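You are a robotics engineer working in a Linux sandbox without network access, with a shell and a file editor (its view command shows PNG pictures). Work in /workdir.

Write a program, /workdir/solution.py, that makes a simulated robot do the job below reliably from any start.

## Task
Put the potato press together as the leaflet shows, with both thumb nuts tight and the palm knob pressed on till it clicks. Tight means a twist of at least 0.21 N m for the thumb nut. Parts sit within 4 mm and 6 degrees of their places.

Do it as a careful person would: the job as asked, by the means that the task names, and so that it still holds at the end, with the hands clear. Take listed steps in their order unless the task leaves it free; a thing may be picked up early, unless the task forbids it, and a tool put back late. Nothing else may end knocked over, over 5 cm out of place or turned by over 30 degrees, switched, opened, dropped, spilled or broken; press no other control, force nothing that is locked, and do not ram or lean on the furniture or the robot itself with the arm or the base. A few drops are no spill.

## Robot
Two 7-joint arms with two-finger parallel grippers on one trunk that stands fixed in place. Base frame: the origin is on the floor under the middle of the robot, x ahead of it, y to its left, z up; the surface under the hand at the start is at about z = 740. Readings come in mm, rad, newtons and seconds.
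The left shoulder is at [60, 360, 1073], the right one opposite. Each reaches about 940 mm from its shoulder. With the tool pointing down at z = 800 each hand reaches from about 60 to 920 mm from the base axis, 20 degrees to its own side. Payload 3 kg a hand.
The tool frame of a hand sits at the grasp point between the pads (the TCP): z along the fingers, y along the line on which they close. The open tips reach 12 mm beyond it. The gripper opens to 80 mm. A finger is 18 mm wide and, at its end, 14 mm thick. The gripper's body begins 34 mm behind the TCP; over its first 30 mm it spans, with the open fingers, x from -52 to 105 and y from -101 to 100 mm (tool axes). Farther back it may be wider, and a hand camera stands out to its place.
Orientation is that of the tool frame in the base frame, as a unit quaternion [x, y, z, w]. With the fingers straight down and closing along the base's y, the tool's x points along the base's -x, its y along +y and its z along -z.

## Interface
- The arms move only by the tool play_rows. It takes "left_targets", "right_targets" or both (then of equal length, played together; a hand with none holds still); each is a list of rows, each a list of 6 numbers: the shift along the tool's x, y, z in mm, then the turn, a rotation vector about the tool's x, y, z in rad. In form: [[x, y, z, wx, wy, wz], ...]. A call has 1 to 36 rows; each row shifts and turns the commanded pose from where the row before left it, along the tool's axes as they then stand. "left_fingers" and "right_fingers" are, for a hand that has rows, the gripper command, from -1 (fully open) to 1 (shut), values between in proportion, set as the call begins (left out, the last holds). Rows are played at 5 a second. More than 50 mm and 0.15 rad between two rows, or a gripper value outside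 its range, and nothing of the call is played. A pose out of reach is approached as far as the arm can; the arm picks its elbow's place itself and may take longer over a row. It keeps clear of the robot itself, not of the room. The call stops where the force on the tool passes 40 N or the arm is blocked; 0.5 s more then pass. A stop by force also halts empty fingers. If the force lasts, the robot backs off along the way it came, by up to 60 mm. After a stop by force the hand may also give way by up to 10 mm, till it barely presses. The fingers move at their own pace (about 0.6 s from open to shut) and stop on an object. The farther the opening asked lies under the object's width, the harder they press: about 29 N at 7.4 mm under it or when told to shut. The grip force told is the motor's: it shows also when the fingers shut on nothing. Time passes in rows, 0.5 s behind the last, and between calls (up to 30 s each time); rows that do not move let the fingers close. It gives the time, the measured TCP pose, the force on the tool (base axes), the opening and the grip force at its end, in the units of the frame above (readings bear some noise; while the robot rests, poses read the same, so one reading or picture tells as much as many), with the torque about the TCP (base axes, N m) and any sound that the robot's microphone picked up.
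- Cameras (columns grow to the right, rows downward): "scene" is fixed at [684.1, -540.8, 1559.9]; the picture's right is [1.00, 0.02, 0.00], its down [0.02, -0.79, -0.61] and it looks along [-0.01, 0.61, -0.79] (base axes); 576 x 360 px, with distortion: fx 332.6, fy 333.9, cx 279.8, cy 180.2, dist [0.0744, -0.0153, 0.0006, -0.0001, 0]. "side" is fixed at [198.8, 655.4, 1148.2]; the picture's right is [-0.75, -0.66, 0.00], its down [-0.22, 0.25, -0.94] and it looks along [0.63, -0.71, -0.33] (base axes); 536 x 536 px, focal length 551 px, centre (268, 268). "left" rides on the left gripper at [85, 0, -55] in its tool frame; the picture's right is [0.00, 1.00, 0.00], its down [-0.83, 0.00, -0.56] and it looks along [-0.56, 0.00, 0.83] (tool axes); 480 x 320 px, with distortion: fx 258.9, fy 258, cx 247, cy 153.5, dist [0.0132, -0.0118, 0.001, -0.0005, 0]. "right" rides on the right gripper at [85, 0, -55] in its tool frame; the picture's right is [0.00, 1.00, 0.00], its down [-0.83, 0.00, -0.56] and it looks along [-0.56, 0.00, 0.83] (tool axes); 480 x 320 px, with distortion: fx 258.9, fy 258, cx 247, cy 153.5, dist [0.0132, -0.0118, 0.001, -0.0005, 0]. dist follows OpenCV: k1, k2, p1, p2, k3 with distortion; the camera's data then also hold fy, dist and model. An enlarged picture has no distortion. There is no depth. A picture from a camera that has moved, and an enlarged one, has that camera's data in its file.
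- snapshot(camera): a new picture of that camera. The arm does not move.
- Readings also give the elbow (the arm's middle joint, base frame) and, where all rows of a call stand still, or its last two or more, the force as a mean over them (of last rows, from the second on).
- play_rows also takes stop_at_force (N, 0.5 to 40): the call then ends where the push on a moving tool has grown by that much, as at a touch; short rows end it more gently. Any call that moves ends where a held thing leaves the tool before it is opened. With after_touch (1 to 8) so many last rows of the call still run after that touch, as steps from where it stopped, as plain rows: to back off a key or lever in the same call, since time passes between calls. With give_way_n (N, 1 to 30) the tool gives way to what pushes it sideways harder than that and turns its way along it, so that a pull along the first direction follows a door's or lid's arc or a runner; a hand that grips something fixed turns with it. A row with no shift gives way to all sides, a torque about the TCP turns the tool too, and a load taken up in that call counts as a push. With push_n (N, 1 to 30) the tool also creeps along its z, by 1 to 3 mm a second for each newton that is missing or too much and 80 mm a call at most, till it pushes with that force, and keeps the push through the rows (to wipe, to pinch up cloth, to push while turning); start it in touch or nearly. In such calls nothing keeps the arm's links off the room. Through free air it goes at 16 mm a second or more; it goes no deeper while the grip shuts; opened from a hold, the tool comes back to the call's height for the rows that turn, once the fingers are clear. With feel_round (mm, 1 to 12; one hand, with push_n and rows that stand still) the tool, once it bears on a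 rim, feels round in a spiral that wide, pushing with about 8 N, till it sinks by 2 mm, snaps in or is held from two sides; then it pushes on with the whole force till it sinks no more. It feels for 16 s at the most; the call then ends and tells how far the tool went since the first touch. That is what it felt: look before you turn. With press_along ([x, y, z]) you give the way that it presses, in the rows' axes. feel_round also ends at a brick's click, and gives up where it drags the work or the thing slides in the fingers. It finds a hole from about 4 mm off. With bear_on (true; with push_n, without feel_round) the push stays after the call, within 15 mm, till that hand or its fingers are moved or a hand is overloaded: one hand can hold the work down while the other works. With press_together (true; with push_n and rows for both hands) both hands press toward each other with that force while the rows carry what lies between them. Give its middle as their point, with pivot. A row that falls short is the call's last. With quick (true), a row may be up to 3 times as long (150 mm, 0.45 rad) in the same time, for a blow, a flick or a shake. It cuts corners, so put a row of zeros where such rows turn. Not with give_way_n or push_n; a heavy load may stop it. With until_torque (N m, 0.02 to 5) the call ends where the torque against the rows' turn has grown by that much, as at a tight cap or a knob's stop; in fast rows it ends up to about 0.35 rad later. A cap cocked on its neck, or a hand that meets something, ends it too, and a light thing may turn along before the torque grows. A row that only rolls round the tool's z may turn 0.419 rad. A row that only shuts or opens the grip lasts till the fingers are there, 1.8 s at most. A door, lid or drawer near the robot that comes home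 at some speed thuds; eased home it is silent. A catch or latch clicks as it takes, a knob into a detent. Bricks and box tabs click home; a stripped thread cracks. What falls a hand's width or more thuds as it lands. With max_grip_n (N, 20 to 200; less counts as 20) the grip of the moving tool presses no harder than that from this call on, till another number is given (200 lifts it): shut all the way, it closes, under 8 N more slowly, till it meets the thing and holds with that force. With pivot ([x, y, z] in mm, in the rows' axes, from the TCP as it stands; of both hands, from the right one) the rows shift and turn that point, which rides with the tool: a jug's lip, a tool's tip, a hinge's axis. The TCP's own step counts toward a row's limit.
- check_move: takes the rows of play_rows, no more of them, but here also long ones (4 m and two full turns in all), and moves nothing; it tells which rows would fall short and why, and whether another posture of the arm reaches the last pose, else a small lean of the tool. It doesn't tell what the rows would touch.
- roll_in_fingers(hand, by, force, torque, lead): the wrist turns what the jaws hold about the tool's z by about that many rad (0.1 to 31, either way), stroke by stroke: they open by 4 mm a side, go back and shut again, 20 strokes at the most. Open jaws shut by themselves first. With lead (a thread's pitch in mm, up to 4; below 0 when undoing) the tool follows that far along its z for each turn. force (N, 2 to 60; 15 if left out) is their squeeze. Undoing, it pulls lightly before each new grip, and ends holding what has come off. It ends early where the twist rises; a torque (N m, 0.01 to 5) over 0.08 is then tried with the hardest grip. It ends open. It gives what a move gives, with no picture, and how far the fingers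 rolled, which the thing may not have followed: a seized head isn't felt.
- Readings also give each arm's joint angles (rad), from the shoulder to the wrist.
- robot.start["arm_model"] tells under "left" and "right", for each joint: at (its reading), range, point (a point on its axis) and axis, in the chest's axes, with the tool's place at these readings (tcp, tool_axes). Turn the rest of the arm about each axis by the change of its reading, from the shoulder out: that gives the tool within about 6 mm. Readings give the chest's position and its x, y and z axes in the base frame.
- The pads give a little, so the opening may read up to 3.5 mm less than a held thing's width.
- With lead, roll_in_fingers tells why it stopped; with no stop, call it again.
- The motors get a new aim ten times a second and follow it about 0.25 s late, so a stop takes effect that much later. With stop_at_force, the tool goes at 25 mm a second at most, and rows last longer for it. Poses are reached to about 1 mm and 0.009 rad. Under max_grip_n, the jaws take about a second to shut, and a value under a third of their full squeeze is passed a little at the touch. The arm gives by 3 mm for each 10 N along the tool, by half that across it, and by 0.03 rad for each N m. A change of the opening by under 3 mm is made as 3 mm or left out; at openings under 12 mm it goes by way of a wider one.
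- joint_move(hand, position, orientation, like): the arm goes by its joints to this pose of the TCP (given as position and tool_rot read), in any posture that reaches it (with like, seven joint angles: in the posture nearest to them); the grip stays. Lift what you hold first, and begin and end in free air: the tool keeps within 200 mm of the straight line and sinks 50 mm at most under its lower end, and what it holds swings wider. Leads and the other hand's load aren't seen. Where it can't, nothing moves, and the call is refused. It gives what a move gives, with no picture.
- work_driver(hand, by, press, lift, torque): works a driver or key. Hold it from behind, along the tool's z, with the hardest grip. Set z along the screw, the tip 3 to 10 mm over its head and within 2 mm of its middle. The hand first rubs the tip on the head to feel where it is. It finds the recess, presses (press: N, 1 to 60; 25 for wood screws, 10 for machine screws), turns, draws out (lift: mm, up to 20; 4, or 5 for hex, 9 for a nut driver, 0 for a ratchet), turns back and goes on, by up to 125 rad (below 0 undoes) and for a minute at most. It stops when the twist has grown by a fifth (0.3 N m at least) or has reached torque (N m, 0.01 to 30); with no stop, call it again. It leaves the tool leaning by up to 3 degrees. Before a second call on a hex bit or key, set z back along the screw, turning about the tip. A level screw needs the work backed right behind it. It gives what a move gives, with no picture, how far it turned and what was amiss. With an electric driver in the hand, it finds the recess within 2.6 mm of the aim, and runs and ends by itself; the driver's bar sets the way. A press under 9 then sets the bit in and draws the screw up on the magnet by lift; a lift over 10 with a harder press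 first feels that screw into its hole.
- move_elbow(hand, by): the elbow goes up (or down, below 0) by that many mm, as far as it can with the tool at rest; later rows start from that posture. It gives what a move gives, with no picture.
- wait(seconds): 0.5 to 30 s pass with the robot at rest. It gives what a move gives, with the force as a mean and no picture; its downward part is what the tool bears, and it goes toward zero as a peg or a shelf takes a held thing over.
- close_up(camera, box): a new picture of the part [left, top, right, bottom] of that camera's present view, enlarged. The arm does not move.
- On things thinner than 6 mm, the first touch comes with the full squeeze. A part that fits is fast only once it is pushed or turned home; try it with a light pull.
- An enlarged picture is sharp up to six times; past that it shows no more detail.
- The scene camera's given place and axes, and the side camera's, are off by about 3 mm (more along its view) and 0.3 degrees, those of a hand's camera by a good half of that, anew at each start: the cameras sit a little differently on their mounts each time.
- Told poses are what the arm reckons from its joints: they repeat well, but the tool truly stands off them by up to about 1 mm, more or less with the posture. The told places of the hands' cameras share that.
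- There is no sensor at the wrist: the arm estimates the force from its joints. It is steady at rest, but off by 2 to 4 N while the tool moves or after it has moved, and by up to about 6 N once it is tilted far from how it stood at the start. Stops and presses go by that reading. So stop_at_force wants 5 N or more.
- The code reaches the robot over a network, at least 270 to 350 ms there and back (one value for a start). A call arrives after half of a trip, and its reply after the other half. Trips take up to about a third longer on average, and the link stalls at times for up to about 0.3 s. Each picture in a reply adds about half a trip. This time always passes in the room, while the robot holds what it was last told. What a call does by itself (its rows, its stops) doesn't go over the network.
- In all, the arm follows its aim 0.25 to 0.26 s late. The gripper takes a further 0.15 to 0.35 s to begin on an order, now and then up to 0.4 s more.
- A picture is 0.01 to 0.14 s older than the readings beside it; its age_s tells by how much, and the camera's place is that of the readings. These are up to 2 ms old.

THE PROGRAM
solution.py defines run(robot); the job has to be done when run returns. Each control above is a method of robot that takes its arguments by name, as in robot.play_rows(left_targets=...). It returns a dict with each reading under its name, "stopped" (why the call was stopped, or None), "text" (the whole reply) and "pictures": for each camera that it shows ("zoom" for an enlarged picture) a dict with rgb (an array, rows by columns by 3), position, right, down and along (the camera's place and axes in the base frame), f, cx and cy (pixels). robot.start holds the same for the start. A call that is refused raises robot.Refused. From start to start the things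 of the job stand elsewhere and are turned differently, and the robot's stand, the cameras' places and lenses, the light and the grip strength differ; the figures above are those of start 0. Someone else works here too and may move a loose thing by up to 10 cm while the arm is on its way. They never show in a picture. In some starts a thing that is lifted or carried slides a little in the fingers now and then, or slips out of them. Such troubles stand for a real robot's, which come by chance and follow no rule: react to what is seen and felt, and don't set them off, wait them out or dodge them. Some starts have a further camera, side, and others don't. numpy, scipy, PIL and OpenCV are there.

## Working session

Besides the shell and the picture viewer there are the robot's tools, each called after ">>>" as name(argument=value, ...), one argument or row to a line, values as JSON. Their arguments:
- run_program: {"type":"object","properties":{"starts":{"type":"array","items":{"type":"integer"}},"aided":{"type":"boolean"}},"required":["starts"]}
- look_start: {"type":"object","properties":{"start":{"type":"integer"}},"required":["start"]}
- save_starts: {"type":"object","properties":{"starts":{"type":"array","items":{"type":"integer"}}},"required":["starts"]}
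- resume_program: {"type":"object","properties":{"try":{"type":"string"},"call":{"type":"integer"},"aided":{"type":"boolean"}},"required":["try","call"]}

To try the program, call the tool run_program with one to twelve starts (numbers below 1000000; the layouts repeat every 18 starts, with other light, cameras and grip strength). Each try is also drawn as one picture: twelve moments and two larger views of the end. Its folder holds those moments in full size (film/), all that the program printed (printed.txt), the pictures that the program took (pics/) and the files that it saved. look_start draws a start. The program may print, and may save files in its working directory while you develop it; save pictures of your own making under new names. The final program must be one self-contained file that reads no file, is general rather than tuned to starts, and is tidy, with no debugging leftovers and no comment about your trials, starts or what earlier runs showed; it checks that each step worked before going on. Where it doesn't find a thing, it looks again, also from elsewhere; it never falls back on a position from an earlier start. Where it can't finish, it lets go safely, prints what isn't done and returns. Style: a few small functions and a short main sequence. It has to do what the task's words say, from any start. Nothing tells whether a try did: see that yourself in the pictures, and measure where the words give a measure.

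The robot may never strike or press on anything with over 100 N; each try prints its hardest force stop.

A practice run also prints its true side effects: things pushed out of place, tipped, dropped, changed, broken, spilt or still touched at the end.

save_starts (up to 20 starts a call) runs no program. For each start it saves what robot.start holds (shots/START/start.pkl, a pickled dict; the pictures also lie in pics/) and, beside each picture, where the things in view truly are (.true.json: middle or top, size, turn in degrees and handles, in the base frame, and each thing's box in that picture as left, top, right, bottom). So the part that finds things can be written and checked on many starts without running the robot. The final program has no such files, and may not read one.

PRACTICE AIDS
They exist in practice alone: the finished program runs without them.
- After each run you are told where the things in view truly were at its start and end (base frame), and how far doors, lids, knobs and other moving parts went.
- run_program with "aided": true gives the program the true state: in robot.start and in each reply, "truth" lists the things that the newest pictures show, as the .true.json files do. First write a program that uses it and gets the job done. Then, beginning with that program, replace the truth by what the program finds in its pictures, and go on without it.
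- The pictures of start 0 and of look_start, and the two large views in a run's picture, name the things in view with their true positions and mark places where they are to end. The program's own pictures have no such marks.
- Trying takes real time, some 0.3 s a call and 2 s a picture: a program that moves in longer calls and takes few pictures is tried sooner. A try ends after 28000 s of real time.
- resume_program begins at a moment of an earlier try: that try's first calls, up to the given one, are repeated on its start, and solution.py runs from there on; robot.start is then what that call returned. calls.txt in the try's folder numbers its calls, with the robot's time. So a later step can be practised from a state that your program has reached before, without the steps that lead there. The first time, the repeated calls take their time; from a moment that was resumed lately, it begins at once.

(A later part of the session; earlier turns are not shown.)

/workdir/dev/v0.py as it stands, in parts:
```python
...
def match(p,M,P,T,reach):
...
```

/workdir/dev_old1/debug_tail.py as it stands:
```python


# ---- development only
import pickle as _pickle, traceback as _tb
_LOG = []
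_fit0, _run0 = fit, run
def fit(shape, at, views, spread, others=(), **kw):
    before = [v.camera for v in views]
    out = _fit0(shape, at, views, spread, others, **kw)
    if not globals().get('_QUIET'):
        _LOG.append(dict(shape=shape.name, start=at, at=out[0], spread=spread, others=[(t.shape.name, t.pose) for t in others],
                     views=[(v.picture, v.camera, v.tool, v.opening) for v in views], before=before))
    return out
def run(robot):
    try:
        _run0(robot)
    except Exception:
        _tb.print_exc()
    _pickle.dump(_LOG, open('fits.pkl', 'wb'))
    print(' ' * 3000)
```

```bash
cd /workdir; python3 - <<'E'
import glob,re,collections,numpy as np
S=collections.defaultdict(list)
for f in sorted(glob.glob('runs/0[23][0-9]_*/printed.txt')+glob.glob('runs/040_*/printed.txt')):
    run=f.split('/')[1]
    if int(run[:3])<24: continue
    cur=None
    for l in open(f):
        m=re.match(r'([a-z]+ [a-z]+) -?\d+ time',l)
        if m: cur=m.group(1)
        m=re.match(r'   check \[(.*?)\] ([\d.]+) ([-\d.]+)',l)
        if m:
            off=np.array(m.group(1).split(),float)
            if abs(off).max()<3.2 and float(m.group(2))<4:
                S[cur].append((float(m.group(3)),run))
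for k,v in S.items():
    v.sort(); print(k,len(v),v[:5],'median',v[len(v)//2][0])
E
for r in 039_start19 039_start23 039_start24 039_start25 039_start26 039_start35 039_start20 039_start21 040_start19 040_start20 040_start25 040_start26 040_start28 040_start34; do echo == $r; grep -E 'on base|about' runs/$r/printed.txt | cut -c1-200 | head -8; done
```

```text
spacer sleeve 89 [(0.72, '039_start23'), (0.77, '031_start84'), (0.77, '040_start19'), (0.8, '026_start63'), (0.81, '031_start83')] median 0.86
mash cup 44 [(0.84, '040_start28'), (0.91, '026_start66'), (0.91, '027_start75'), (0.91, '027_start78'), (0.91, '031_start85')] median 0.93
hopper cradle 42 [(0.64, '031_start94'), (0.66, '031_start84'), (0.66, '039_start20'), (0.66, '039_start35'), (0.66, '040_start20')] median 0.69
ricing disc 37 [(0.96, '040_start20'), (0.97, '025_start56'), (0.97, '031_start87'), (0.98, '025_start54'), (0.98, '025_start59')] median 0.99
hopper tube 35 [(0.56, '039_start26'), (0.74, '025_start59'), (0.74, '026_start65'), (0.74, '031_start83'), (0.75, '026_start63')] median 0.77
press plunger 38 [(0.42, '027_start69'), (0.45, '035_start94'), (0.46, '026_start63'), (0.48, '026_start68'), (0.49, '026_start65')] median 0.52
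bridge bar 31 [(0.77, '027_start71'), (0.8, '026_start65'), (0.82, '031_start85'), (0.83, '025_start53'), (0.83, '026_start64')] median 0.85
thumb nut 62 [(0.74, '025_start53'), (0.75, '025_start53'), (0.75, '031_start82'), (0.76, '031_start84'), (0.76, '031_start85')] median 0.8
buffer ring 29 [(0.78, '025_start53'), (0.83, '027_start74'), (0.83, '031_start84'), (0.83, '031_start86'), (0.84, '027_start71')] median 0.86
palm knob 29 [(0.76, '027_start73'), (0.78, '027_start70'), (0.79, '031_start84'), (0.8, '031_start81'), (0.81, '027_start72')] median 0.83
== 039_start19
   on base [ 0.  -1.  66.1] 0.52 #29 true [-11.0, 14.0] z 4 tilt 0
   on base [-0.1 -0.7 66.6] 0.52 #30 true [-11.0, 14.0] z 3 tilt 0
   on base [-0.  -0.9 66.4] 0.51 #36 true [-11.0, 14.0] z 4 tilt 0
   on base [ 0.1 -0.9 66.3] 0.51 #40 true [-11.0, 14.0] z 4 tilt 0
== 039_start23
   on base [-68.6  -1.4 145.1] 0.12 #5 true [-10.0, 17.0] z -129 tilt 0
== 039_start24
   on base [-69.7  -0.1  25.3] 0.11 #5 true [-38.0, 67.0] z -12 tilt 89
   on base [ 0.1 -1.  62.6] 0.78 #48 true [1.0, 0.0] z 0 tilt 0
== 039_start25
   on base [ 70.4  -0.4 167.1] 0.02 #11 true [10.0, -140.0] z -151 tilt 0
   on base [-0.8  1.  68. ] 0.44 #49 true [-5.0, 31.0] z 2 tilt 0
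   on base [-0.8  0.5 67.4] 0.46 #56 true [-5.0, 31.0] z 2 tilt 0
   on base [-0.6  0.9 67.6] 0.44 #66 true [-5.0, 30.0] z 2 tilt 0
   on base [-0.8  0.8 67.6] 0.44 #73 true [-5.0, 31.0] z 2 tilt 0
== 039_start26
   on base [ 0.3 -1.4 64.3] 0.5 #35 true [1.0, 5.0] z -3 tilt 12
   on base [ 0.3  1.7 58.5] 0.09 #41 true [45.0, -87.0] z -85 tilt 108
   on base [ 0.2  1.2 57.6] 0.07 #57 true [44.0, -87.0] z -84 tilt 108
== 039_start35
   on base [  0.4   0.3 113.1] 0.19 #41 true [9.0, -22.0] z -50 tilt 28
   on base [  0.7  -1.2 112.1] 0.16 #66 true [8.0, -22.0] z -49 tilt 28
   on base [ 7.000e-01 -1.000e-01  1.137e+02] 0.2 #71 true [9.0, -22.0] z -50 tilt 28
   on base [-1.4  0.5 74. ] 0.53 #76 true [0.0, 1.0] z -1 tilt 1
   on base [-70.2   0.4 153.8] 0.09 #90
== 039_start20
   on base [-72.2   1.6 151.1] 0.12 #8 true [-175.0, -15.0] z -154 tilt 90
   on base [-0.3 -0.2 65.4] 0.04 #71 true [11.0, 27.0] z 4 tilt 2
   on base [-0.4 -0.4 65.2] 0.04 #85 true [11.0, 27.0] z 4 tilt 2
   on base [-0.3 -0.2 65.2] 0.04 #101 true [11.0, 27.0] z 4 tilt 2
   on base [-0.2 -0.2 65.7] 0.04 #117 true [11.0, 27.0] z 4 tilt 2
== 039_start21
   on base [-0.2  0.1  7.2] 0.06 #27 true [-20.0, 114.0] z -8 tilt 23
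== 040_start19
   about [([-0.0, -1.0, 6.0], 1, 0.5), ([15.0, 10.0, 9.0], 1, 0.95), ([15.0, 10.0, 9.0], 1, 0.95), ([15.0, 10.0, 9.0], 1, 0.95)]
   on base [14.8  9.5 70.3] 1.0 0.96 #39 true [-1.0, -1.0] z -0 tilt 0
   about [([1.0, 0.0, 2.0], 0, 0.82), ([0.0, 1.0, 8.0], 3, 0.81), ([0.0, 0.0, 0.0], 2, 0.97), ([0.0, 0.0, 0.0], 2, 0.97)]
   on base [ 0.3  0.2 61.4] 2.0 0.97 #46 true [-1.0, -0.0] z -0 tilt 0
   about [([1.0, 0.0, 3.0], 1, 0.16), ([1.0, 1.0, 3.0], 1, 0.11), ([-0.0, 5.0, 4.0], 13, 0.17), ([0.0, 1.0, 6.0], 5, 0.18)]
   on base [ 0.5  1.1 68.6] 5.0 0.18 #57 true [240.0, 1250.0] z -820 tilt 90
   about [([0.0, 1.0, 3.0], 0, 0.12), ([0.0, 1.0, 3.0], 1, 0.1), ([-0.0, 5.0, 3.0], 13, 0.18), ([-0.0, 4.0, 2.0], 17, 0.18)]
   on base [-0.   4.2 65. ] 17.0 0.19 #77 true [243.0, 1250.0] z -816 tilt 90
== 040_start20
   about [([-2.0, 1.0, 135.0], 0, 0.14), ([-7.0, 18.0, 151.0], 2, 0.09)]
   on base [-72.4   1.5 151.2] 0.0 0.14 #6 true [-181.0, 28.0] z -156 tilt 90
   about [([-0.0, 1.0, 4.0], 1, 0.14), ([-0.0, 1.0, 4.0], 1, 0.12), ([-1.0, 2.0, 1.0], 16, 0.2), ([0.0, -3.0, -8.0], 16, 0.18)]
   on base [-1.1  2.3 63.9] 16.0 0.2 #85 true [-23.0, -165.0] z -65 tilt 90
== 040_start25
   about [([-0.0, 1.0, 154.0], 0, 0.05), ([31.0, 30.0, 152.0], 1, 0.17)]
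   on base [100.6  30.5 168.2] 1.0 0.17 #12 true [-38.0, 41.0] z -172 tilt 90
   about [([-1.0, -1.0, 6.0], 0, 0.49), ([21.0, 4.0, 9.0], 1, 0.96), ([21.0, 4.0, 9.0], 1, 0.96), ([21.0, 4.0, 10.0], 4, 0.8)]
   on base [21.5  3.8 69.9] 1.0 0.96 #49 true [-0.0, -1.0] z -0 tilt 0
   about [([1.0, 1.0, 10.0], 1, 0.8), ([1.0, 1.0, 10.0], 2, 0.79), ([3.0, 1.0, 5.0], 10, 0.97), ([3.0, 1.0, 5.0], 10, 0.97)]
   on base [ 2.5  0.7 65.8] 10.0 0.97 #56 true [0.0, 0.0] z -8 tilt 11
   about [([-0.0, -1.0, 1.0], 1, 0.92), ([0.0, 2.0, 10.0], 0, 0.72), ([-0.0, -1.0, 1.0], 4, 0.97), ([-0.0, -1.0, 1.0], 4, 0.97)]
   on base [-0.4 -0.9 61.5] 4.0 0.98 #63 true [-1.0, 1.0] z -1 tilt 0
== 040_start26
   about [([-2.0, 1.0, 10.0], 0, 0.73), ([-2.0, 2.0, 10.0], 2, 0.68), ([-2.0, -3.0, 4.0], 11, 0.99), ([-2.0, -3.0, 4.0], 11, 0.99)]
   on base [-2.  -2.7 64.8] 11.0 0.99 #35 true [-2.0, -0.0] z -6 tilt 168
   about [([-2.0, 2.0, 11.0], 0, 0.73), ([-2.0, 2.0, 11.0], 2, 0.71), ([-2.0, -3.0, 4.0], 10, 0.98), ([-2.0, -3.0, 4.0], 11, 0.98)]
   on base [-1.7 -2.5 65.1] 11.0 0.98 #42 true [-1.0, 0.0] z -6 tilt 169
   about [([-2.0, 2.0, 10.0], 0, 0.71), ([-1.0, 3.0, 11.0], 3, 0.66), ([-2.0, -2.0, 4.0], 11, 0.99), ([-2.0, -3.0, 4.0], 11, 0.99)]
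   on base [-1.5 -2.5 64.9] 11.0 0.99 #49 true [-1.0, 0.0] z -6 tilt 169
   about [([-2.0, 2.0, 10.0], 0, 0.73), ([-2.0, 2.0, 11.0], 1, 0.7), ([-1.0, -2.0, 4.0], 11, 0.99), ([-1.0, -2.0, 4.0], 11, 0.99)]
   on base [-1.4 -2.4 65. ] 11.0 0.99 #56 true [-1.0, 0.0] z -6 tilt 169
== 040_start28
   about [([-1.0, -1.0, 1.0], 0, 0.12), ([22.0, 11.0, 152.0], 1, 0.14)]
   on base [-48.   10.5 167.6] 1.0 0.14 #6 true [-85.0, -13.0] z -172 tilt 90
   about [([-0.0, 2.0, 9.0], 0, 0.75), ([0.0, 3.0, 10.0], 2, 0.77), ([0.0, 1.0, 7.0], 4, 0.75), ([-2.0, 1.0, 7.0], 6, 0.74)]
   on base [ 0.3  2.5 70.6] 2.0 0.77 #55 true [-79.0, 59.0] z -71 tilt 180
   about [([0.0, 2.0, 10.0], 1, 0.73), ([0.0, 2.0, 10.0], 2, 0.7), ([-0.0, 1.0, 7.0], 7, 0.73), ([-0.0, 1.0, 9.0], 3, 0.76)]
   on base [-0.   1.4 69.8] 3.0 0.77 #62 true [-80.0, 59.0] z -70 tilt 180
   about [([-0.0, 2.0, 9.0], 0, 0.75), ([0.0, 3.0, 10.0], 2, 0.7), ([0.0, 3.0, 7.0], 6, 0.74), ([0.0, 3.0, 7.0], 6, 0.74)]
   on base [-0.4  2.  70.1] 0.0 0.75 #69 true [-79.0, 60.0] z -70 tilt 180
== 040_start34
   about [([0.0, 2.0, 16.0], 0, 0.13), ([28.0, 30.0, 152.0], 0, 0.1)]
   on base [70.   1.6 32.3] 0.0 0.13 #12 true [-8.0, 123.0] z -34 tilt 90
   about [([1.0, 2.0, 10.0], 0, 0.64), ([2.0, 2.0, 11.0], 3, 0.6), ([1.0, -0.0, 6.0], 3, 0.59), ([2.0, 3.0, 8.0], 8, 0.6)]
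   on base [ 1.5  1.6 70.7] 0.0 0.64 #49 true [-1.0, 8.0] z -23 tilt 34
   about [([1.0, 1.0, 9.0], 0, 0.62), ([2.0, 2.0, 10.0], 3, 0.58), ([1.0, -1.0, 5.0], 4, 0.58), ([1.0, -1.0, 5.0], 4, 0.58)]
   on base [ 1.5  1.2 70.3] 0.0 0.62 #59 true [-2.0, 8.0] z -22 tilt 34
   about [([1.0, 2.0, 10.0], 0, 0.63), ([1.0, 2.0, 11.0], 2, 0.59), ([2.0, 3.0, 8.0], 7, 0.6), ([2.0, 3.0, 8.0], 7, 0.6)]
   on base [ 1.2  1.7 70.8] 0.0 0.63 #71 true [-1.0, 8.0] z -23 tilt 34
```

```bash
cd /workdir; python3 - <<'E'
import glob,re,collections,numpy as np
for f in sorted(glob.glob('runs/0[23][0-9]_*/printed.txt')+glob.glob('runs/040_*/printed.txt')):
    run=f.split('/')[1]
    if int(run[:3])<24: continue
    cur=None
    for l in open(f):
        m=re.match(r'([a-z]+ [a-z]+) -?\d+ time',l)
        if m: cur=m.group(1)
        if l.startswith('   check') and cur=='press plunger': print(run,l.strip()[:90])
E
cat dev/t_101.py | head -60; cat dev/t_plunger.py | head -60; ls runs/036_start98 runs/036_start98/pics | head -30; ls runs/036_start98/pics | wc -l
```

```text
025_start53 check [-0.4 -2.3 -0.4] 0.8 0.53 #67 true [-0.0, 0.0] z 0 tilt 0
025_start54 check [-0.7 -1.3  0.8] 1.1 0.53 #57 true [-1.0, -1.0] z -0 tilt 0
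025_start56 check [ 0.3 -2.  -1.7] 0.7 0.58 #86 true [-2.0, -1.0] z -0 tilt 0
025_start60 check [-1.2 -0.6  2.8] 0.4 0.53 #83 true [1.0, -1.0] z 0 tilt 0
026_start63 check [-0.3 -2.   2.6] 0.4 0.46 #43 true [1.0, -0.0] z -0 tilt 0
026_start64 check [ 1.6 -2.1 -2.3] 0.6 0.57 #43 true [-2.0, -0.0] z 0 tilt 0
026_start65 check [ 0.6 -1.1  4.4] 0.8 0.48 #85 true [2.0, 1.0] z 1 tilt 0
026_start65 check [ 0.3 -2.7  2.7] 0.3 0.49 #86 true [2.0, 1.0] z 1 tilt 0
026_start67 check [ 0.  -1.5  1.4] 0.2 0.56 #54 true [-1.0, -1.0] z -0 tilt 0
026_start68 check [-0.1 -0.1  1.9] 0.3 0.48 #48 true [-1.0, 0.0] z -0 tilt 0
027_start69 check [ 1.2 -0.4  8.3] 0.4 0.41 #46 true [1.0, 2.0] z 1 tilt 0
027_start69 check [ 1.8 -1.3  0.8] 0.8 0.42 #47 true [1.0, 2.0] z 1 tilt 0
027_start70 check [-0.4  0.   1.5] 0.3 0.53 #43 true [-1.0, -1.0] z -0 tilt 0
027_start71 check [-0.3 -2.3 -1. ] 0.8 0.51 #55 true [-1.0, 1.0] z -0 tilt 0
027_start72 check [-0.2 -0.   1.9] 0.2 0.53 #50 true [-0.0, 0.0] z -0 tilt 0
027_start73 check [ 1.7 -2.3 -1. ] 0.7 0.49 #43 true [-0.0, -0.0] z -0 tilt 0
027_start74 check [-0.3 -1.1  0.6] 0.0 0.51 #50 true [-1.0, 0.0] z -0 tilt 0
027_start75 check [ 0.1 -1.1 -0.5] 0.9 0.55 #46 true [0.0, -1.0] z -0 tilt 0
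027_start76 check [ 1.1 -1.1  2.8] 1.7 0.52 #75 true [-1.0, 0.0] z 0 tilt 2
027_start77 check [-0.  -1.8  1.3] 0.2 0.51 #46 true [0.0, 1.0] z -0 tilt 0
027_start78 check [-1.1 -1.4  0.4] 1.1 0.49 #43 true [-1.0, -1.0] z 0 tilt 0
031_start79 check [ 1.3 -0.4  2.3] 0.3 0.58 #43
031_start80 check [-2.3 -2.1 -1.5] 0.8 0.51 #43
031_start81 check [-0.  -0.5  2. ] 0.3 0.52 #49
031_start82 check [ 1.  -2.1  2. ] 1.4 0.49 #72
031_start83 check [-0.3 -2.1  1.7] 0.3 0.53 #140
031_start84 check [ 0.9 -0.4  1.8] 0.4 0.51 #44
031_start85 check [ 0.6 -2.4 -0.7] 0.9 0.53 #47
031_start86 check [-0.4 -2.2 -0.6] 0.9 0.5 #55
031_start87 check [-0.3 -2.2 -0.7] 0.8 0.5 #54
031_start94 check [-1.7  0.2  2.2] 0.2 0.51 #43
034_start94 check [ 0.1 -0.2  7. ] 0.9 0.27 #5 true [-1.0, 1.0] z 26 tilt 1
034_start94 check [-0.2 -0.4  6.7] 0.8 0.14 #6 true [-1.0, 1.0] z 26 tilt 1
034_start94 check [ 1.1 -1.3  8.5] 0.8 0.17 #7 true [-1.0, 1.0] z 26 tilt 1
035_start94 check [-0.3  0.3  8.6] 0.4 0.19 #5 true [0.0, -0.0] z 29 tilt 1
035_start94 check [-0.5  0.3  5.7] 0.3 0.19 #6 true [0.0, -0.0] z 29 tilt 1
035_start94 check [-0.5  0.2  8.2] 0.2 0.17 #7 true [0.0, -0.0] z 29 tilt 1
035_start94 check [-1.6  0.5  2.6] 0.3 0.45 #12 true [0.0, -0.0] z 0 tilt 0
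035_start94 check [-1.7  0.2  2.3] 0.2 0.5 #17 true [0.0, 1.0] z 0 tilt 0
035_start94 check [-1.6  0.5  2.1] 0.2 0.51 #22 true [0.0, 1.0] z 0 tilt 0
035_start94 check [-0.7 -0.9  3.2] 0.4 0.5 #27 true [0.0, 1.0] z 0 tilt 0
035_start94 check [-1.3 -0.9  2.4] 0.1 0.49 #28 true [0.0, 1.0] z 0 tilt 0
038_start101 check [-1.8 -1.1  5.6] 2.8 0.57 #15 true [2.0, -2.0] z 0 tilt 3
038_start101 check [ 1.2 -1.   7.2] 0.5 0.21 #16 true [2.0, -2.0] z 0 tilt 3
038_start101 check [0.6 1.7 4.9] 0.9 0.29 #17 true [2.0, -2.0] z 0 tilt 3
038_start101 check [-0.5  0.2  2.7] 1.3 0.61 #22 true [1.0, -1.0] z 0 tilt 2
039_start24 check [-0.3 -1.2 -0.2] 0.4 0.66 #55 true [1.0, 0.0] z -0 tilt 0
039_start35 check [-2.2 -1.5 -0.8] 0.2 0.62 #80 true [-0.0, -1.0] z 0 tilt 0
040_start20 check [-0.6 -0.3 -0.1] 0.3 0.81 #159 true [-1.0, 0.0] z 0 tilt 180
040_start25 check [ 0.5 -1.  -0.7] 0.1 0.61 #157 true [-1.0, 1.0] z -0 tilt 0

_STATE = b'gASVCQ4AAAAAAAB9lCiMBWNhbGxzlEvBjARiYXNllIwWbnVtcHkuX2NvcmUubXVsdGlhcnJheZSMDF9yZWNvbnN0cnVjdJSTlIwFbnVtcHmUjAduZGFycmF5lJOUSwCFlEMBYpSHlFKUKEsBSwRLBIaUaAaMBWR0eXBllJOUjAJmOJSJiIeUUpQoSwOMATyUTk5OSv////9K/////0sAdJRiiUOAAMnvSMfLqr8e5hLtxfTvPwAAAAAAAAAAAAAAAAB4h0Ae5hLtxfTvvwDJ70jHy6q/AAAAAAAAAAAAAAAAAAA+QAAAAAAAAAAAAAAAAAAAAAAAAAAAAADwPwAAAAAAIIdAAAAAAAAAAAAAAAAAAAAAAAAAAAAAAAAAAAAAAAAA8D+UdJRijAZmaXR0ZWSUXZQojA1zcGFjZXIgc2xlZXZllGgFaAhLAIWUaAqHlFKUKEsBSwRLBIaUaBKJQ4AAye9Ix8uqvx7mEu3F9O8/AAAAAAAAAABExvfhTpWHQB7mEu3F9O+/AMnvSMfLqr8AAAAAAAAAANhVpj3c+VhAAAAAAAAAAAAAAAAAAAAAAAAAAAAAAPA/AAAAAACgh0AAAAAAAAAAAAAAAAAAAAAAAAAAAAAAAAAAAAAAAADwP5R0lGJoBWgISwCFlGgKh5RSlChLAUsESwSGlGgSiUOAAAAAAAAA8D8AAAAAAAAAAAAAAAAAAAAAAAAAAACAUcAAAAAAAAAAAAAAAAAAAPA/AAAAAAAAAAAAAAAAAAAAAAAAAAAAAAAAAAAAAAAAAAAAAAAAAADwPwAAAAAAADBAAAAAAAAAAAAAAAAAAAAAAAAAAAAAAAAAAAAAAAAA8D+UdJRih5RoGWgFaAhLAIWUaAqHlFKUKEsBSwRLBIaUaBKJQ4AAye9Ix8uqvx7mEu3F9O8/AAAAAAAAAAC8OQgesVqHQB7mEu3F9O+/AMnvSMfLqr8AAAAAAAAAALCrTHu480PAAAAAAAAAAAAAAAAAAAAAAAAAAAAAAPA/AAAAAACgh0AAAAAAAAAAAAAAAAAAAAAAAAAAAAAAAAAAAAAAAADwP5R0lGJoBWgISwCFlGgKh5RSlChLAUsESwSGlGgSiUOAAAAAAAAA8D8AAAAAAAAAAAAAAAAAAAAAAAAAAACAUUAAAAAAAAAAAAAAAAAAAPA/AAAAAAAAAAAAAAAAAAAAAAAAAAAAAAAAAAAAAAAAAAAAAAAAAADwPwAAAAAAADBAAAAAAAAAAAAAAAAAAAAAAAAAAAAAAAAAAAAAAAAA8D+UdJRih5SMCG1hc2ggY3VwlGgFaAhLAIWUaAqHlFKUKEsBSwRLBIaUaBKJQ4AAye9Ix8uqvx7mEu3F9O8/AAAAAAAAAAAAAAAAAHiHQB7mEu3F9O+/AMnvSMfLqr8AAAAAAAAAAAAAAAAAAD5AAAAAAAAAAAAAAAAAAAAAAAAAAAAAAPA/AAAAAABwh0A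AAAAAAAAAAAAAAAAAAAAAAAAAAAAAAAAAAAAAAADwP5R0lGJoBWgISwCFlGgKh5RSlChLAUsESwSGlGgSiUOAAAAAAAAA8D8AAAAAAAAAAAAAAAAAAAAAAAAAAAAAAAAAAAAAAAAAAAAAAAAAAPA/AAAAAAAAAAAAAAAAAAAAAAAAAAAAAAAAAAAAAAAAAAAAAAAAAADwPwAAAAAAACRAAAAAAAAAAAAAAAAAAAAAAAAAAAAAAAAAAAAAAAAA8D+UdJRih5SMDWhvcHBlciBjcmFkbGWUaAVoCEsAhZRoCoeUUpQoSwFLBEsEhpRoEolDgADJ70jHy6q/HuYS7cX07z8AAAAAAAAAAAAAAAAAeIdAHuYS7cX0778Aye9Ix8uqvwAAAAAAAAAAAAAAAAAAPkAAAAAAAAAAAAAAAAAAAAAAAAAAAAAA8D8AAAAAAPCIQAAAAAAAAAAAAAAAAAAAAAAAAAAAAAAAAAAAAAAAAPA/lHSUYmgFaAhLAIWUaAqHlFKUKEsBSwRLBIaUaBKJQ4AAAAAAAADwPwAAAAAAAAAAAAAAAAAAAAAAAAAAAAAAAAAAAAAAAAAAAAAAAAAA8D8AAAAAAAAAAAAAAAAAAAAAAAAAAAAAAAAAAAAAAAAAAAAAAAAAAPA/AAAAAAAATUAAAAAAAAAAAAAAAAAAAAAAAAAAAAAAAAAAAAAAAADwP5R0lGKHlIwLcmljaW5nIGRpc2OUaAVoCEsAhZRoCoeUUpQoSwFLBEsEhpRoEolDgADJ70jHy6q/HuYS7cX07z8AAAAAAAAAAAAAAAAAeIdAHuYS7cX0778Aye9Ix8uqvwAAAAAAAAAAAAAAAAAAPkAAAAAAAAAAAAAAAAAAAAAAAAAAAAAA8D8AAAAAAAiJQAAAAAAAAAAAAAAAAAAAAAAAAAAAAAAAAAAAAAAAAPA/lHSUYmgFaAhLAIWUaAqHlFKUKEsBSwRLBIaUaBKJQ4AAAAAAAADwPwAAAAAAAAAAAAAAAAAAAAAAAAAAAAAAAAAAAAAAAAAAAAAAAAAA8D8AAAAAAAAAAAAAAAAAAAAAAAAAAAAAAAAAAAAAAAAAAAAAAAAAAPA/AAAAAACATkAAAAAAAAAAAAAAAAAAAAAAAAAAAAAAAAAAAAAAAADwP5R0lGKHlIwLaG9wcGVyIHR1YmWUaAVoCEsAhZRoCoeUUpQoSwFLBEsEhpRoEolDgADJ70jHy6q/HuYS7cX07z8AAAAAAAAAAAAAAAAAeIdAHuYS7cX0778Aye9Ix8uqvwAAAAAAAAAAAAAAAAAAPkAAAAAAAAAAAAAAAAAAAAAAAAAAAAAA8D8AAAAAABiJQAAAAAAAAAAAAAAAAAAAAAAAAAAAAAAAAAAAAAAAAPA/lHSUYmgFaAhLAIWUaAqHlFKUKEsBSwRLBIaUaBKJQ4AAAAAAAADwPwAAAAAAAAAAAAAAAAAAAAAAAAAAAAAAAAAAAAAAAAAAAAAAAAAA8D8AAAAAAAAAAAAAAAAAAAAAAAAAAAAAAAAAAAAAAAAAAAAAAAAAAPA/AAAAAACAT0AAAAAAAAAAAAAAAAAAAAAAAAAAAAAAAAAAAAAAAADwP5R0lGKHlGWMBWxvb3NllF2UjARhcm1zlF2UKChoBWgISwCFlGgKh5RSlChLAUsESwSGlGgSiUOAAAAAAAAA8D8AAAAAAAAAAAAAAAAAAAAAAAAAAAAAAAAAAAAAAAAAAAAAAAAAAPA/AAAAAAAAAAAAAAAAAAAAAAAAAAAAAAAAAAAAAAAAAAAAAAAAAADwPwAAAAAAAAAAAAAAAAAAAAAAAAAAAAAAAAAAAAAAAAAAAAAAAAAA8D+UdJRiTmgFaAhLAIWUaAqHlFKUKEsBSwRLBIaUaBKJQ4ABCUZN4YhKP6eV58N2c+q/ovdY9G4C4r8AAAAAAEBVQKBx74/9/+8/gK9eOyPhVj8A/l30Nw9EvwAAAAAAAAAAAMR9hcAqVT+xfP2KbALiv9irJx93c+o/AAAAAACAS8AAAAAAAAAAAAAAAAAAAAAAAAAAAAAAAAAAAAAAAADwP5R0lGJ9lCiMCHBvc2l0aW9ulF2UKEdAd4zMzMzMzUfAbsmZmZmZmkdAkREzMzMzM2WMBXJpZ2h0lF2UKEe/Sjbi6xxDLUc/8AAAAAAAAEe/VUyYXwb2lGWMBGRvd26UXZQoRz/qc4HX2/SIRz9W8AaNuLrHRz/iAnUlRgqmZYwFYWxvbmeUXZQoRz/iAnUlRgqmR79DqSowVTJhR7/qc4HX2/SIZYwBZpRHQHAuZmZmZmaMAmN4lEdAbuAAAAAAAIwCY3mUR0BjMAAAAAAAjAJmeZRHQHAgAAAAAACMBGRpc3SUXZQoRz+LCJoCdSVGR7+IKpkwvg3tRz9QYk3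S8an8R79AYk3S8an8SwBljAVtb2RlbJSMBnJhZGlhbJSMBWFnZV9zlEc/qBBiTdLxqowDcmdilE1AAU3gAUsDh5R1dJQoaAVoCEsAhZRoCoeUUpQoSwFLBEsEhpRoEolDgAAAAAAAAPA/AAAAAAAAAAAAAAAAAAAAAAAAAAAAAAAAAAAAAAAAAAAAAAAAAADwPwAAAAAAAAAAAAAAAAAAAAAAAAAAAAAAAAAAAAAAAAAAAAAAAAAA8D8AAAAAAAAAAAAAAAAAAAAAAAAAAAAAAAAAAAAAAAAAAAAAAAAAAPA/lHSUYk5oBWgISwCFlGgKh5RSlChLAUsESwSGlGgSiUOAQIBcLvrt5D5miwiRynbqv51zoSSM/eG/AAAAAABAVUDDtRgw///vPwDWMY5je0A/ABb6adapR78AAAAAAAAAAACYc+X61Uw/z8Dgq4v94b9awsrnyXbqPwAAAAAAgEvAAAAAAAAAAAAAAAAAAAAAAAAAAAAAAAAAAAAAAAAA8D+UdJRifZQojAhwb3NpdGlvbpRdlChHQHoAAAAAAABHQGQjMzMzMzNHQJEpmZmZmZpljAVyaWdodJRdlChHgAAAAAAAAABHP/AAAAAAAABHv019v0h/y5JljARkb3dulF2UKEc/6nbItDlYEEc/QGJN0vGp/Ec/4f2K2rn1WmWMBWFsb25nlF2UKEc/4f2K2rn1Wke/RvAGjbi6x0e/6nbItDlYEGVohUdAcC5mZmZmZowCY3iUR0Bu4AAAAAAAjAJjeZRHQGMwAAAAAACMAmZ5lEdAcCAAAAAAAIwEZGlzdJRdlChHP4sImgJ1JUZHv4gqmTC+De1HP1BiTdLxqfxHv0BiTdLxqfxLAGWMBW1vZGVslIwGcmFkaWFslIwFYWdlX3OURz+g5WBBiTdMaI5oj3V0lGV1Lg=='
_resume0 = _resume
def _resume(job):
    _resume0(job)
    job.backdrop = []
    for a in job.arms: a.calibrated, a.aim = False, a.tool
    job.thing = Thing(PLUNGER, job.place(STEPS[6], 148))
_UNTIL = 8

_l0, _cnt = Job.lower, []
def _l(self, plan, step, feel):
    if step.shape is PLUNGER and not _cnt:
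        _cnt.append(1)
        plan.arm.move(self.tool_for(plan, step, 85), stop_at_force=28)
        return True
    return _l0(self, plan, step, feel)
Job.lower = _l
_s0 = Bench.seated
def _s(self, thing, step, arm):
    ok = _s0(self, thing, step, arm)
    if step.shape is PLUNGER and ok and len(_cnt) < 4:
        _cnt.append(1); print('   FORCED'); return False
    return ok
Bench.seated = _s
_UNTIL = 7
runs/036_start98:
calls.txt
film
film.png
pics
printed.txt
solution.py

runs/036_start98/pics:
000_left.json
000_left.png
000_right.json
000_right.png
000_scene.json
000_scene.png
000_side.json
000_side.png
004_right.json
004_right.png
006_right.json
006_right.png
009_right.json
009_right.png
011_right.json
011_right.png
014_right.json
014_right.png
017_right.json
017_right.png
020_right.json
196
```

```bash
cd /workdir; sed -n '/def choose/,$p' dev/p4_job.py; sed -n '/def look_on_base/,/def look_for/p' dev/p4_job.py
```

```text
    def choose(self, step):
        """Decides which part to work on, and how; first come those that are half on or tipped."""
        options = []
        for self.thing in [t for t in self.loose if t.shape is step.shape]:
            if step.shape is DISC and self.thing.pose[2, 3] > TABLE + step.seat + 2.5:
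                way = (self.place(step, 0) - self.thing.pose)[:3, 3] * (1, 1, 0)
                self.drag([way], [min(20, 34 - norm(way)) / norm(way)])    # pressed where the cradle bears it
                raise Setback("the ricing disc lay beside its seat")
            if self.thing.seat is not None and slope(self.thing.pose) > 5:
                self.straighten()
                raise Setback(f"the {step.shape.name} stood askew")
            if self.thing.seat is not None:
                return make_plan(self.arms, step.shape, top_holds(step.shape, *step.leans), self.thing.pose, None,
                                 self.obstacles(self.thing))
            if slope(self.thing.pose) > 45:
                self.turn_over()
            options.append((self.plan(self.thing.pose, step), self.thing))
        if not options:
            raise Setback(f"the {step.shape.name} is not to be seen")
        plan, self.thing = min(options, key=lambda option: option[0].cost)
        if not plan.arm or propped(step.shape, self.thing.pose):
            self.bring_out(lambda at: self.plan(at, step).arm)
            plan = self.plan(self.thing.pose, step)
        return plan

    def fit_part(self, step):
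        plan, thing = self.choose(step), self.thing
        if thing.seat is None or thing.seat[2, 3] > step.seat + 2.5 or step.push or step.shape is NUT:
            self.mount(plan, step)
        if step.shape is KNOB and not self.clicked:
            raise Setback("the palm knob has not clicked")
        if not self.seated(thing, step, plan.arm):
            raise Setback(f"the {step.shape.name} is not in its place")
        thing.seat = pose((step.x, 0, step.seat))
        self.loose.remove(thing)
        self.fitted.append(thing)
        self.thing = None

    def let_go(self):
        """Puts back a part that still hangs in a hand, opens both hands and lifts them clear."""
        plan, troubles = self.load, (Setback, self.robot.Refused)
        held = plan and plan.arm.holds(span(self.thing.shape, plan.hold))
        if plan:
            self.thing.pose = plan.arm.tool @ inv(plan.hold)
        if held and plan.start is not None:
            with suppress(*troubles):
                self.put_down(plan, plan.start)
        for arm in self.arms:
            with suppress(*troubles):
                if held and self.load and arm is plan.arm:
                    arm.move(at_height(arm.aim, TABLE), stop_at_force=6)
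                arm.aim = arm.tool
                arm.fingers(arm.opening + 14)
                arm.rise()
        self.load = None

    def look_again(self, turn):
        """Forgets the part that gave trouble, and finds it anew, along with any that it has knocked."""
        step = self.steps_left[0]
        lost = self.thing or Thing(step.shape, pose((700, 0, TABLE)))
        self.loose = [t for t in self.loose if t is not lost]
        views = self.survey(turn)
        if step.shape is PLUNGER and support(TUBE, self.fitted[-1].pose, views, self.others(self.fitted[-1])) < 0.23:
            self.fitted.pop()   # nothing holds the tube in yet
        elif lost.shape is step.shape and norm((lost.pose - self.place(step, 0))[:2, 3]) < 70:
            self.look_on_base(step)
        for shape in self.missing():
            if shape is not LEAFLET:
                self.look_for(shape, views, lost.pose[:3, 3])

    def fit_next(self):
        """Fits the next part, with new looks and tries after setbacks; tells whether it is on."""
        for attempt, turn in enumerate((0, *(0, 35, -35) * 3)):
            try:
                if attempt:
                    self.look_again(turn)
                elif not self.base:
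                    self.survey(turn)
                self.fit_part(self.steps_left[0])
                return True
            except (Setback, self.robot.Refused) as trouble:
                print(trouble)
                _trouble(self)  # dbg
                self.let_go()
        return False


def run(robot):
    job = Job(robot)
    _resume(job)  # dbg
    while job.steps_left:
        _mark(job, job.steps_left[0])  # dbg
        if not job.fit_next():
            break
    with suppress(Setback, robot.Refused):
        job.take_turn(None)
    left = ", ".join(step.shape.name for step in job.steps_left)
    print(f"Not fitted: {left}." if left else "The potato press is put together.")
    def look_on_base(self, step):
        """Notes the step's part if it is somewhere on the way into its place."""
        shape, seat = step.shape, self.place(step, step.seat)
        *_, views = self.close_views(np.concatenate([Thing(shape, self.place(step, height)).points
                                                     for height in (step.seat, step.entry)]))
        at, score = locate_about(shape, seat, step.entry - step.seat, views, self.others())
        print('   on base', (inv(self.base.pose) @ at)[:3, 3].round(1), slope(at).round(), score.round(2), _true(self, Thing(step.shape, at)))  # dbg
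        _keep('base', views)  # dbg
        begun = norm((at - seat)[:2, 3]) < 8 if step.push else norm((at - seat)[:2, 3]) < 3.2 and slope(at) < 4
        if score > step.shown:
            self.loose.append(Thing(shape, at, inv(self.base.pose) @ at if begun else None))

    def look_for(self, shape, views, near):
```

```bash
cd /workdir; cat dev/debug_tail.py | cut -c1-200 | head -120; ls runs/040_start20 runs/039_start35 runs/031_start83 | head -70; ls -t dev/*.py | head; ls -t /tmp/*.py | head
```

```text
# ---- development only
import pickle as _pickle, traceback as _tb, base64 as _b64
_LOG, _KEPT, _STATES, _NOW = [], [], [], {'time': 0, 'truth': None, 'calls': 0}
_Q = []
_fit0, _run0 = fit, run
_SH = {s.name: s for s in list(globals().values()) if isinstance(s, Shape)}
def _pack(views): return [(v.picture, v.camera, v.tool, v.opening) for v in views]
def fit(shape, at, views, spread, others=(), **kw):
    out = _fit0(shape, at, views, spread, others, **kw)
    if len(views) < 4:
        _LOG.append(dict(shape=shape.name, start=at, at=out[0], spread=spread, others=[(t.shape.name, t.pose) for t in others], views=_pack(views), time=_NOW['time']))
    return out
def _keep(tag, views): _KEPT.append((tag, _NOW['time'], _pack(views), _NOW['truth']))
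def _extra(reply):
    return {k: (v[:70] if isinstance(v, str) else v) for k, v in reply.items() if v and k not in ('text', 'truth', 'pictures') and not k.startswith(('chest', 'left_', 'right_', 'left j', 'right j', 's
def _true(job, thing):
    ts = [t for t in _NOW['truth'] or () if t['name'] == thing.shape.name]
    if not ts: return f"#{len(_LOG) - 1}"
    mid = thing.points.mean(0)
    t = min(ts, key=lambda t: norm(mid - t['centre']))
    return f"#{len(_LOG) - 1} true {(np.array(t['centre'][:2]) - thing.pose[:2, 3]).round().tolist()} z {t['foot_top_z'][0] - thing.pose[2, 3]:.0f} tilt {t['tilt']}"
def _trouble(job):
    print('   !! at', _NOW, ) if 0 else print('   !! at', _NOW['time'], 'call', _NOW['calls'], [(a.side, a.tool[:3, 3].round().tolist(), a.opening, _extra(a.reply)) for a in job.arms])
    job.robot.wait(seconds=1)
    job.robot.snapshot(camera='scene')
    known = job.others(job.thing)
    print('   !! truth', [(t['name'].split()[-1], t['centre'], t['tilt']) for t in _NOW['truth'] or () if t['name'] in _SH and 'leaflet' not in t['name'] and not (t['tilt'] > 177 and t['name'] in ('sp
          (t['tilt'] > 3 or not any(k.shape.name == t['name'] and norm(k.pose[:2, 3] - t['centre'][:2]) < 5 for k in known))])
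def _mark(job, step):
    if len(job.fitted) >= globals().get('_UNTIL', 99): raise SystemError('enough')
    print(step.shape.name, step.x, 'time', _NOW['time'], 'call', _NOW['calls'])
    if job.base:
        _STATES.append(dict(calls=_NOW['calls'], base=job.base.pose, fitted=[(t.shape.name, t.pose, t.seat) for t in job.fitted], loose=[(t.shape.name, t.pose) for t in job.loose],
                            arms=[(a.lens, a.aim, a.mount, {**a.wide, 'rgb': a.wide['rgb'].shape}) for a in job.arms]))
def _resume(job):
    if globals().get('_STATE'):
        s = _pickle.loads(_b64.b64decode(_STATE))
        _NOW['calls'] = s['calls']
        job.base = Thing(BASE, s['base'])
        job.fitted = [Thing(_SH[n], p, q) for n, p, q in s['fitted']]
        job.loose = [Thing(_SH[n], p) for n, p in s['loose']]
        for a, (lens, aim, mount, wide) in zip(job.arms, s['arms']):
            a.lens, a.aim, a.mount, a.wide, a.calibrated = lens, aim, mount, {**wide, 'rgb': np.zeros(wide['rgb'], np.uint8)}, True
        job.backdrop = [View(job.arms[0].wide, np.eye(4), np.eye(4), 80)]
_DROPS, _RNG = {}, []
def _inject(job, plan, goal, room):
    """Development only: lets the part fall part-way along a carry."""
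    name = job.thing.shape.name
    if not _RNG: _RNG.append(np.random.default_rng(int(abs(sum(job.robot.start['left_position'])) * 10) + _DROPS.get('seed', 0)))
    key = ('done', len(job.fitted))
    if key in _NOW or slope(plan.arm.aim) < 120 or plan.arm.aim[2, 3] > TABLE + 130: return
    _NOW[key] = True
    if _RNG[0].random() < _DROPS.get(name.split()[-1], _DROPS.get('all', 0)):
        _NOW['drop'] = int(_RNG[0].integers(*_DROPS.get('rows', (2, 11))))
_follow0 = Arm.follow
def _follow(self, way, rest=1, **o):
    k = _NOW.pop('drop', None)
    if k is None: return _follow0(self, way, rest, **o)
    k = max(1, min(k if k > 0 else len(way) + k, len(way) - 3))
    tilt = _RNG[0].uniform(-7, 7, 2)
    skew = pose(turn=np.radians((*tilt, 0)) * 0.7)
    if not _follow0(self, way[:k], 0) or not _follow0(self, [way[k - 1] @ skew], 0): return False
    print('   INJECTED drop at row', k, self.tool[:3, 3].round())
    _follow0(self, [w @ skew for w in way[k:k + 3]], 1, opening=min(80, self.opening + 10))
    self.reply['stopped'] = 'injected'
    return False
Arm.follow = _follow
class _Spy:
    def __init__(self, robot):
        self._r = robot
        if globals().get('_STATE'):
            arms = _pickle.loads(_b64.b64decode(_STATE))['arms']
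            self.start = {**robot.start, 'pictures': {'right': arms[0][3], 'left': arms[1][3]}}
    def __getattr__(self, name):
        f = getattr(self._r, name)
        if name in ('start', 'Refused'): return f
        def call(**kw):
            r = f(**kw)
            _NOW['calls'] += 1
            if "left_joint angles" in r: _Q.append((name, _NOW["calls"], r["time"], r["left_position"], r["right_position"], r["left_joint angles"], r["right_joint angles"]))
            _NOW['time'] = r.get('time', _NOW['time'])
            if r.get('pictures') and 'truth' in r: _NOW['truth'] = r['truth']
            if r.get('heard'): print('   HEARD', r['heard'], 'time', _NOW['time'], 'call', _NOW['calls'])
            return r
        return call
def run(robot):
    try:
        _run0(_Spy(robot))
    except Exception:
        _tb.print_exc()
    _pickle.dump(_LOG, open('fits.pkl', 'wb')); _pickle.dump(_KEPT, open('kept.pkl', 'wb')); _pickle.dump(_STATES, open('states.pkl', 'wb'))
    _pickle.dump(_Q, open("q.pkl", "wb"))
    print(' ' * 3000)
runs/031_start83:
calls.txt
film.png
kept.pkl
printed.txt
q.pkl
solution.py
states.pkl

runs/039_start35:
calls.txt
film
film.png
fits.pkl
kept.pkl
pics
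printed.txt
q.pkl
solution.py
states.pkl

runs/040_start20:
calls.txt
film
film.png
fits.pkl
kept.pkl
pics
printed.txt
q.pkl
solution.py
states.pkl
dev/core.py
dev/p4_job.py
dev/p1_shapes.py
dev/p2_vision.py
dev/t_101.py
dev/debug_tail.py
dev/pl_find.py
dev/pl_fit3.py
dev/pl_fit2.py
dev/pl_fit.py
/tmp/new.py
/tmp/t4.py
/tmp/t3.py
/tmp/t2.py
/tmp/t.py
/tmp/c12.py
/tmp/t1.py
/tmp/probe.py
```

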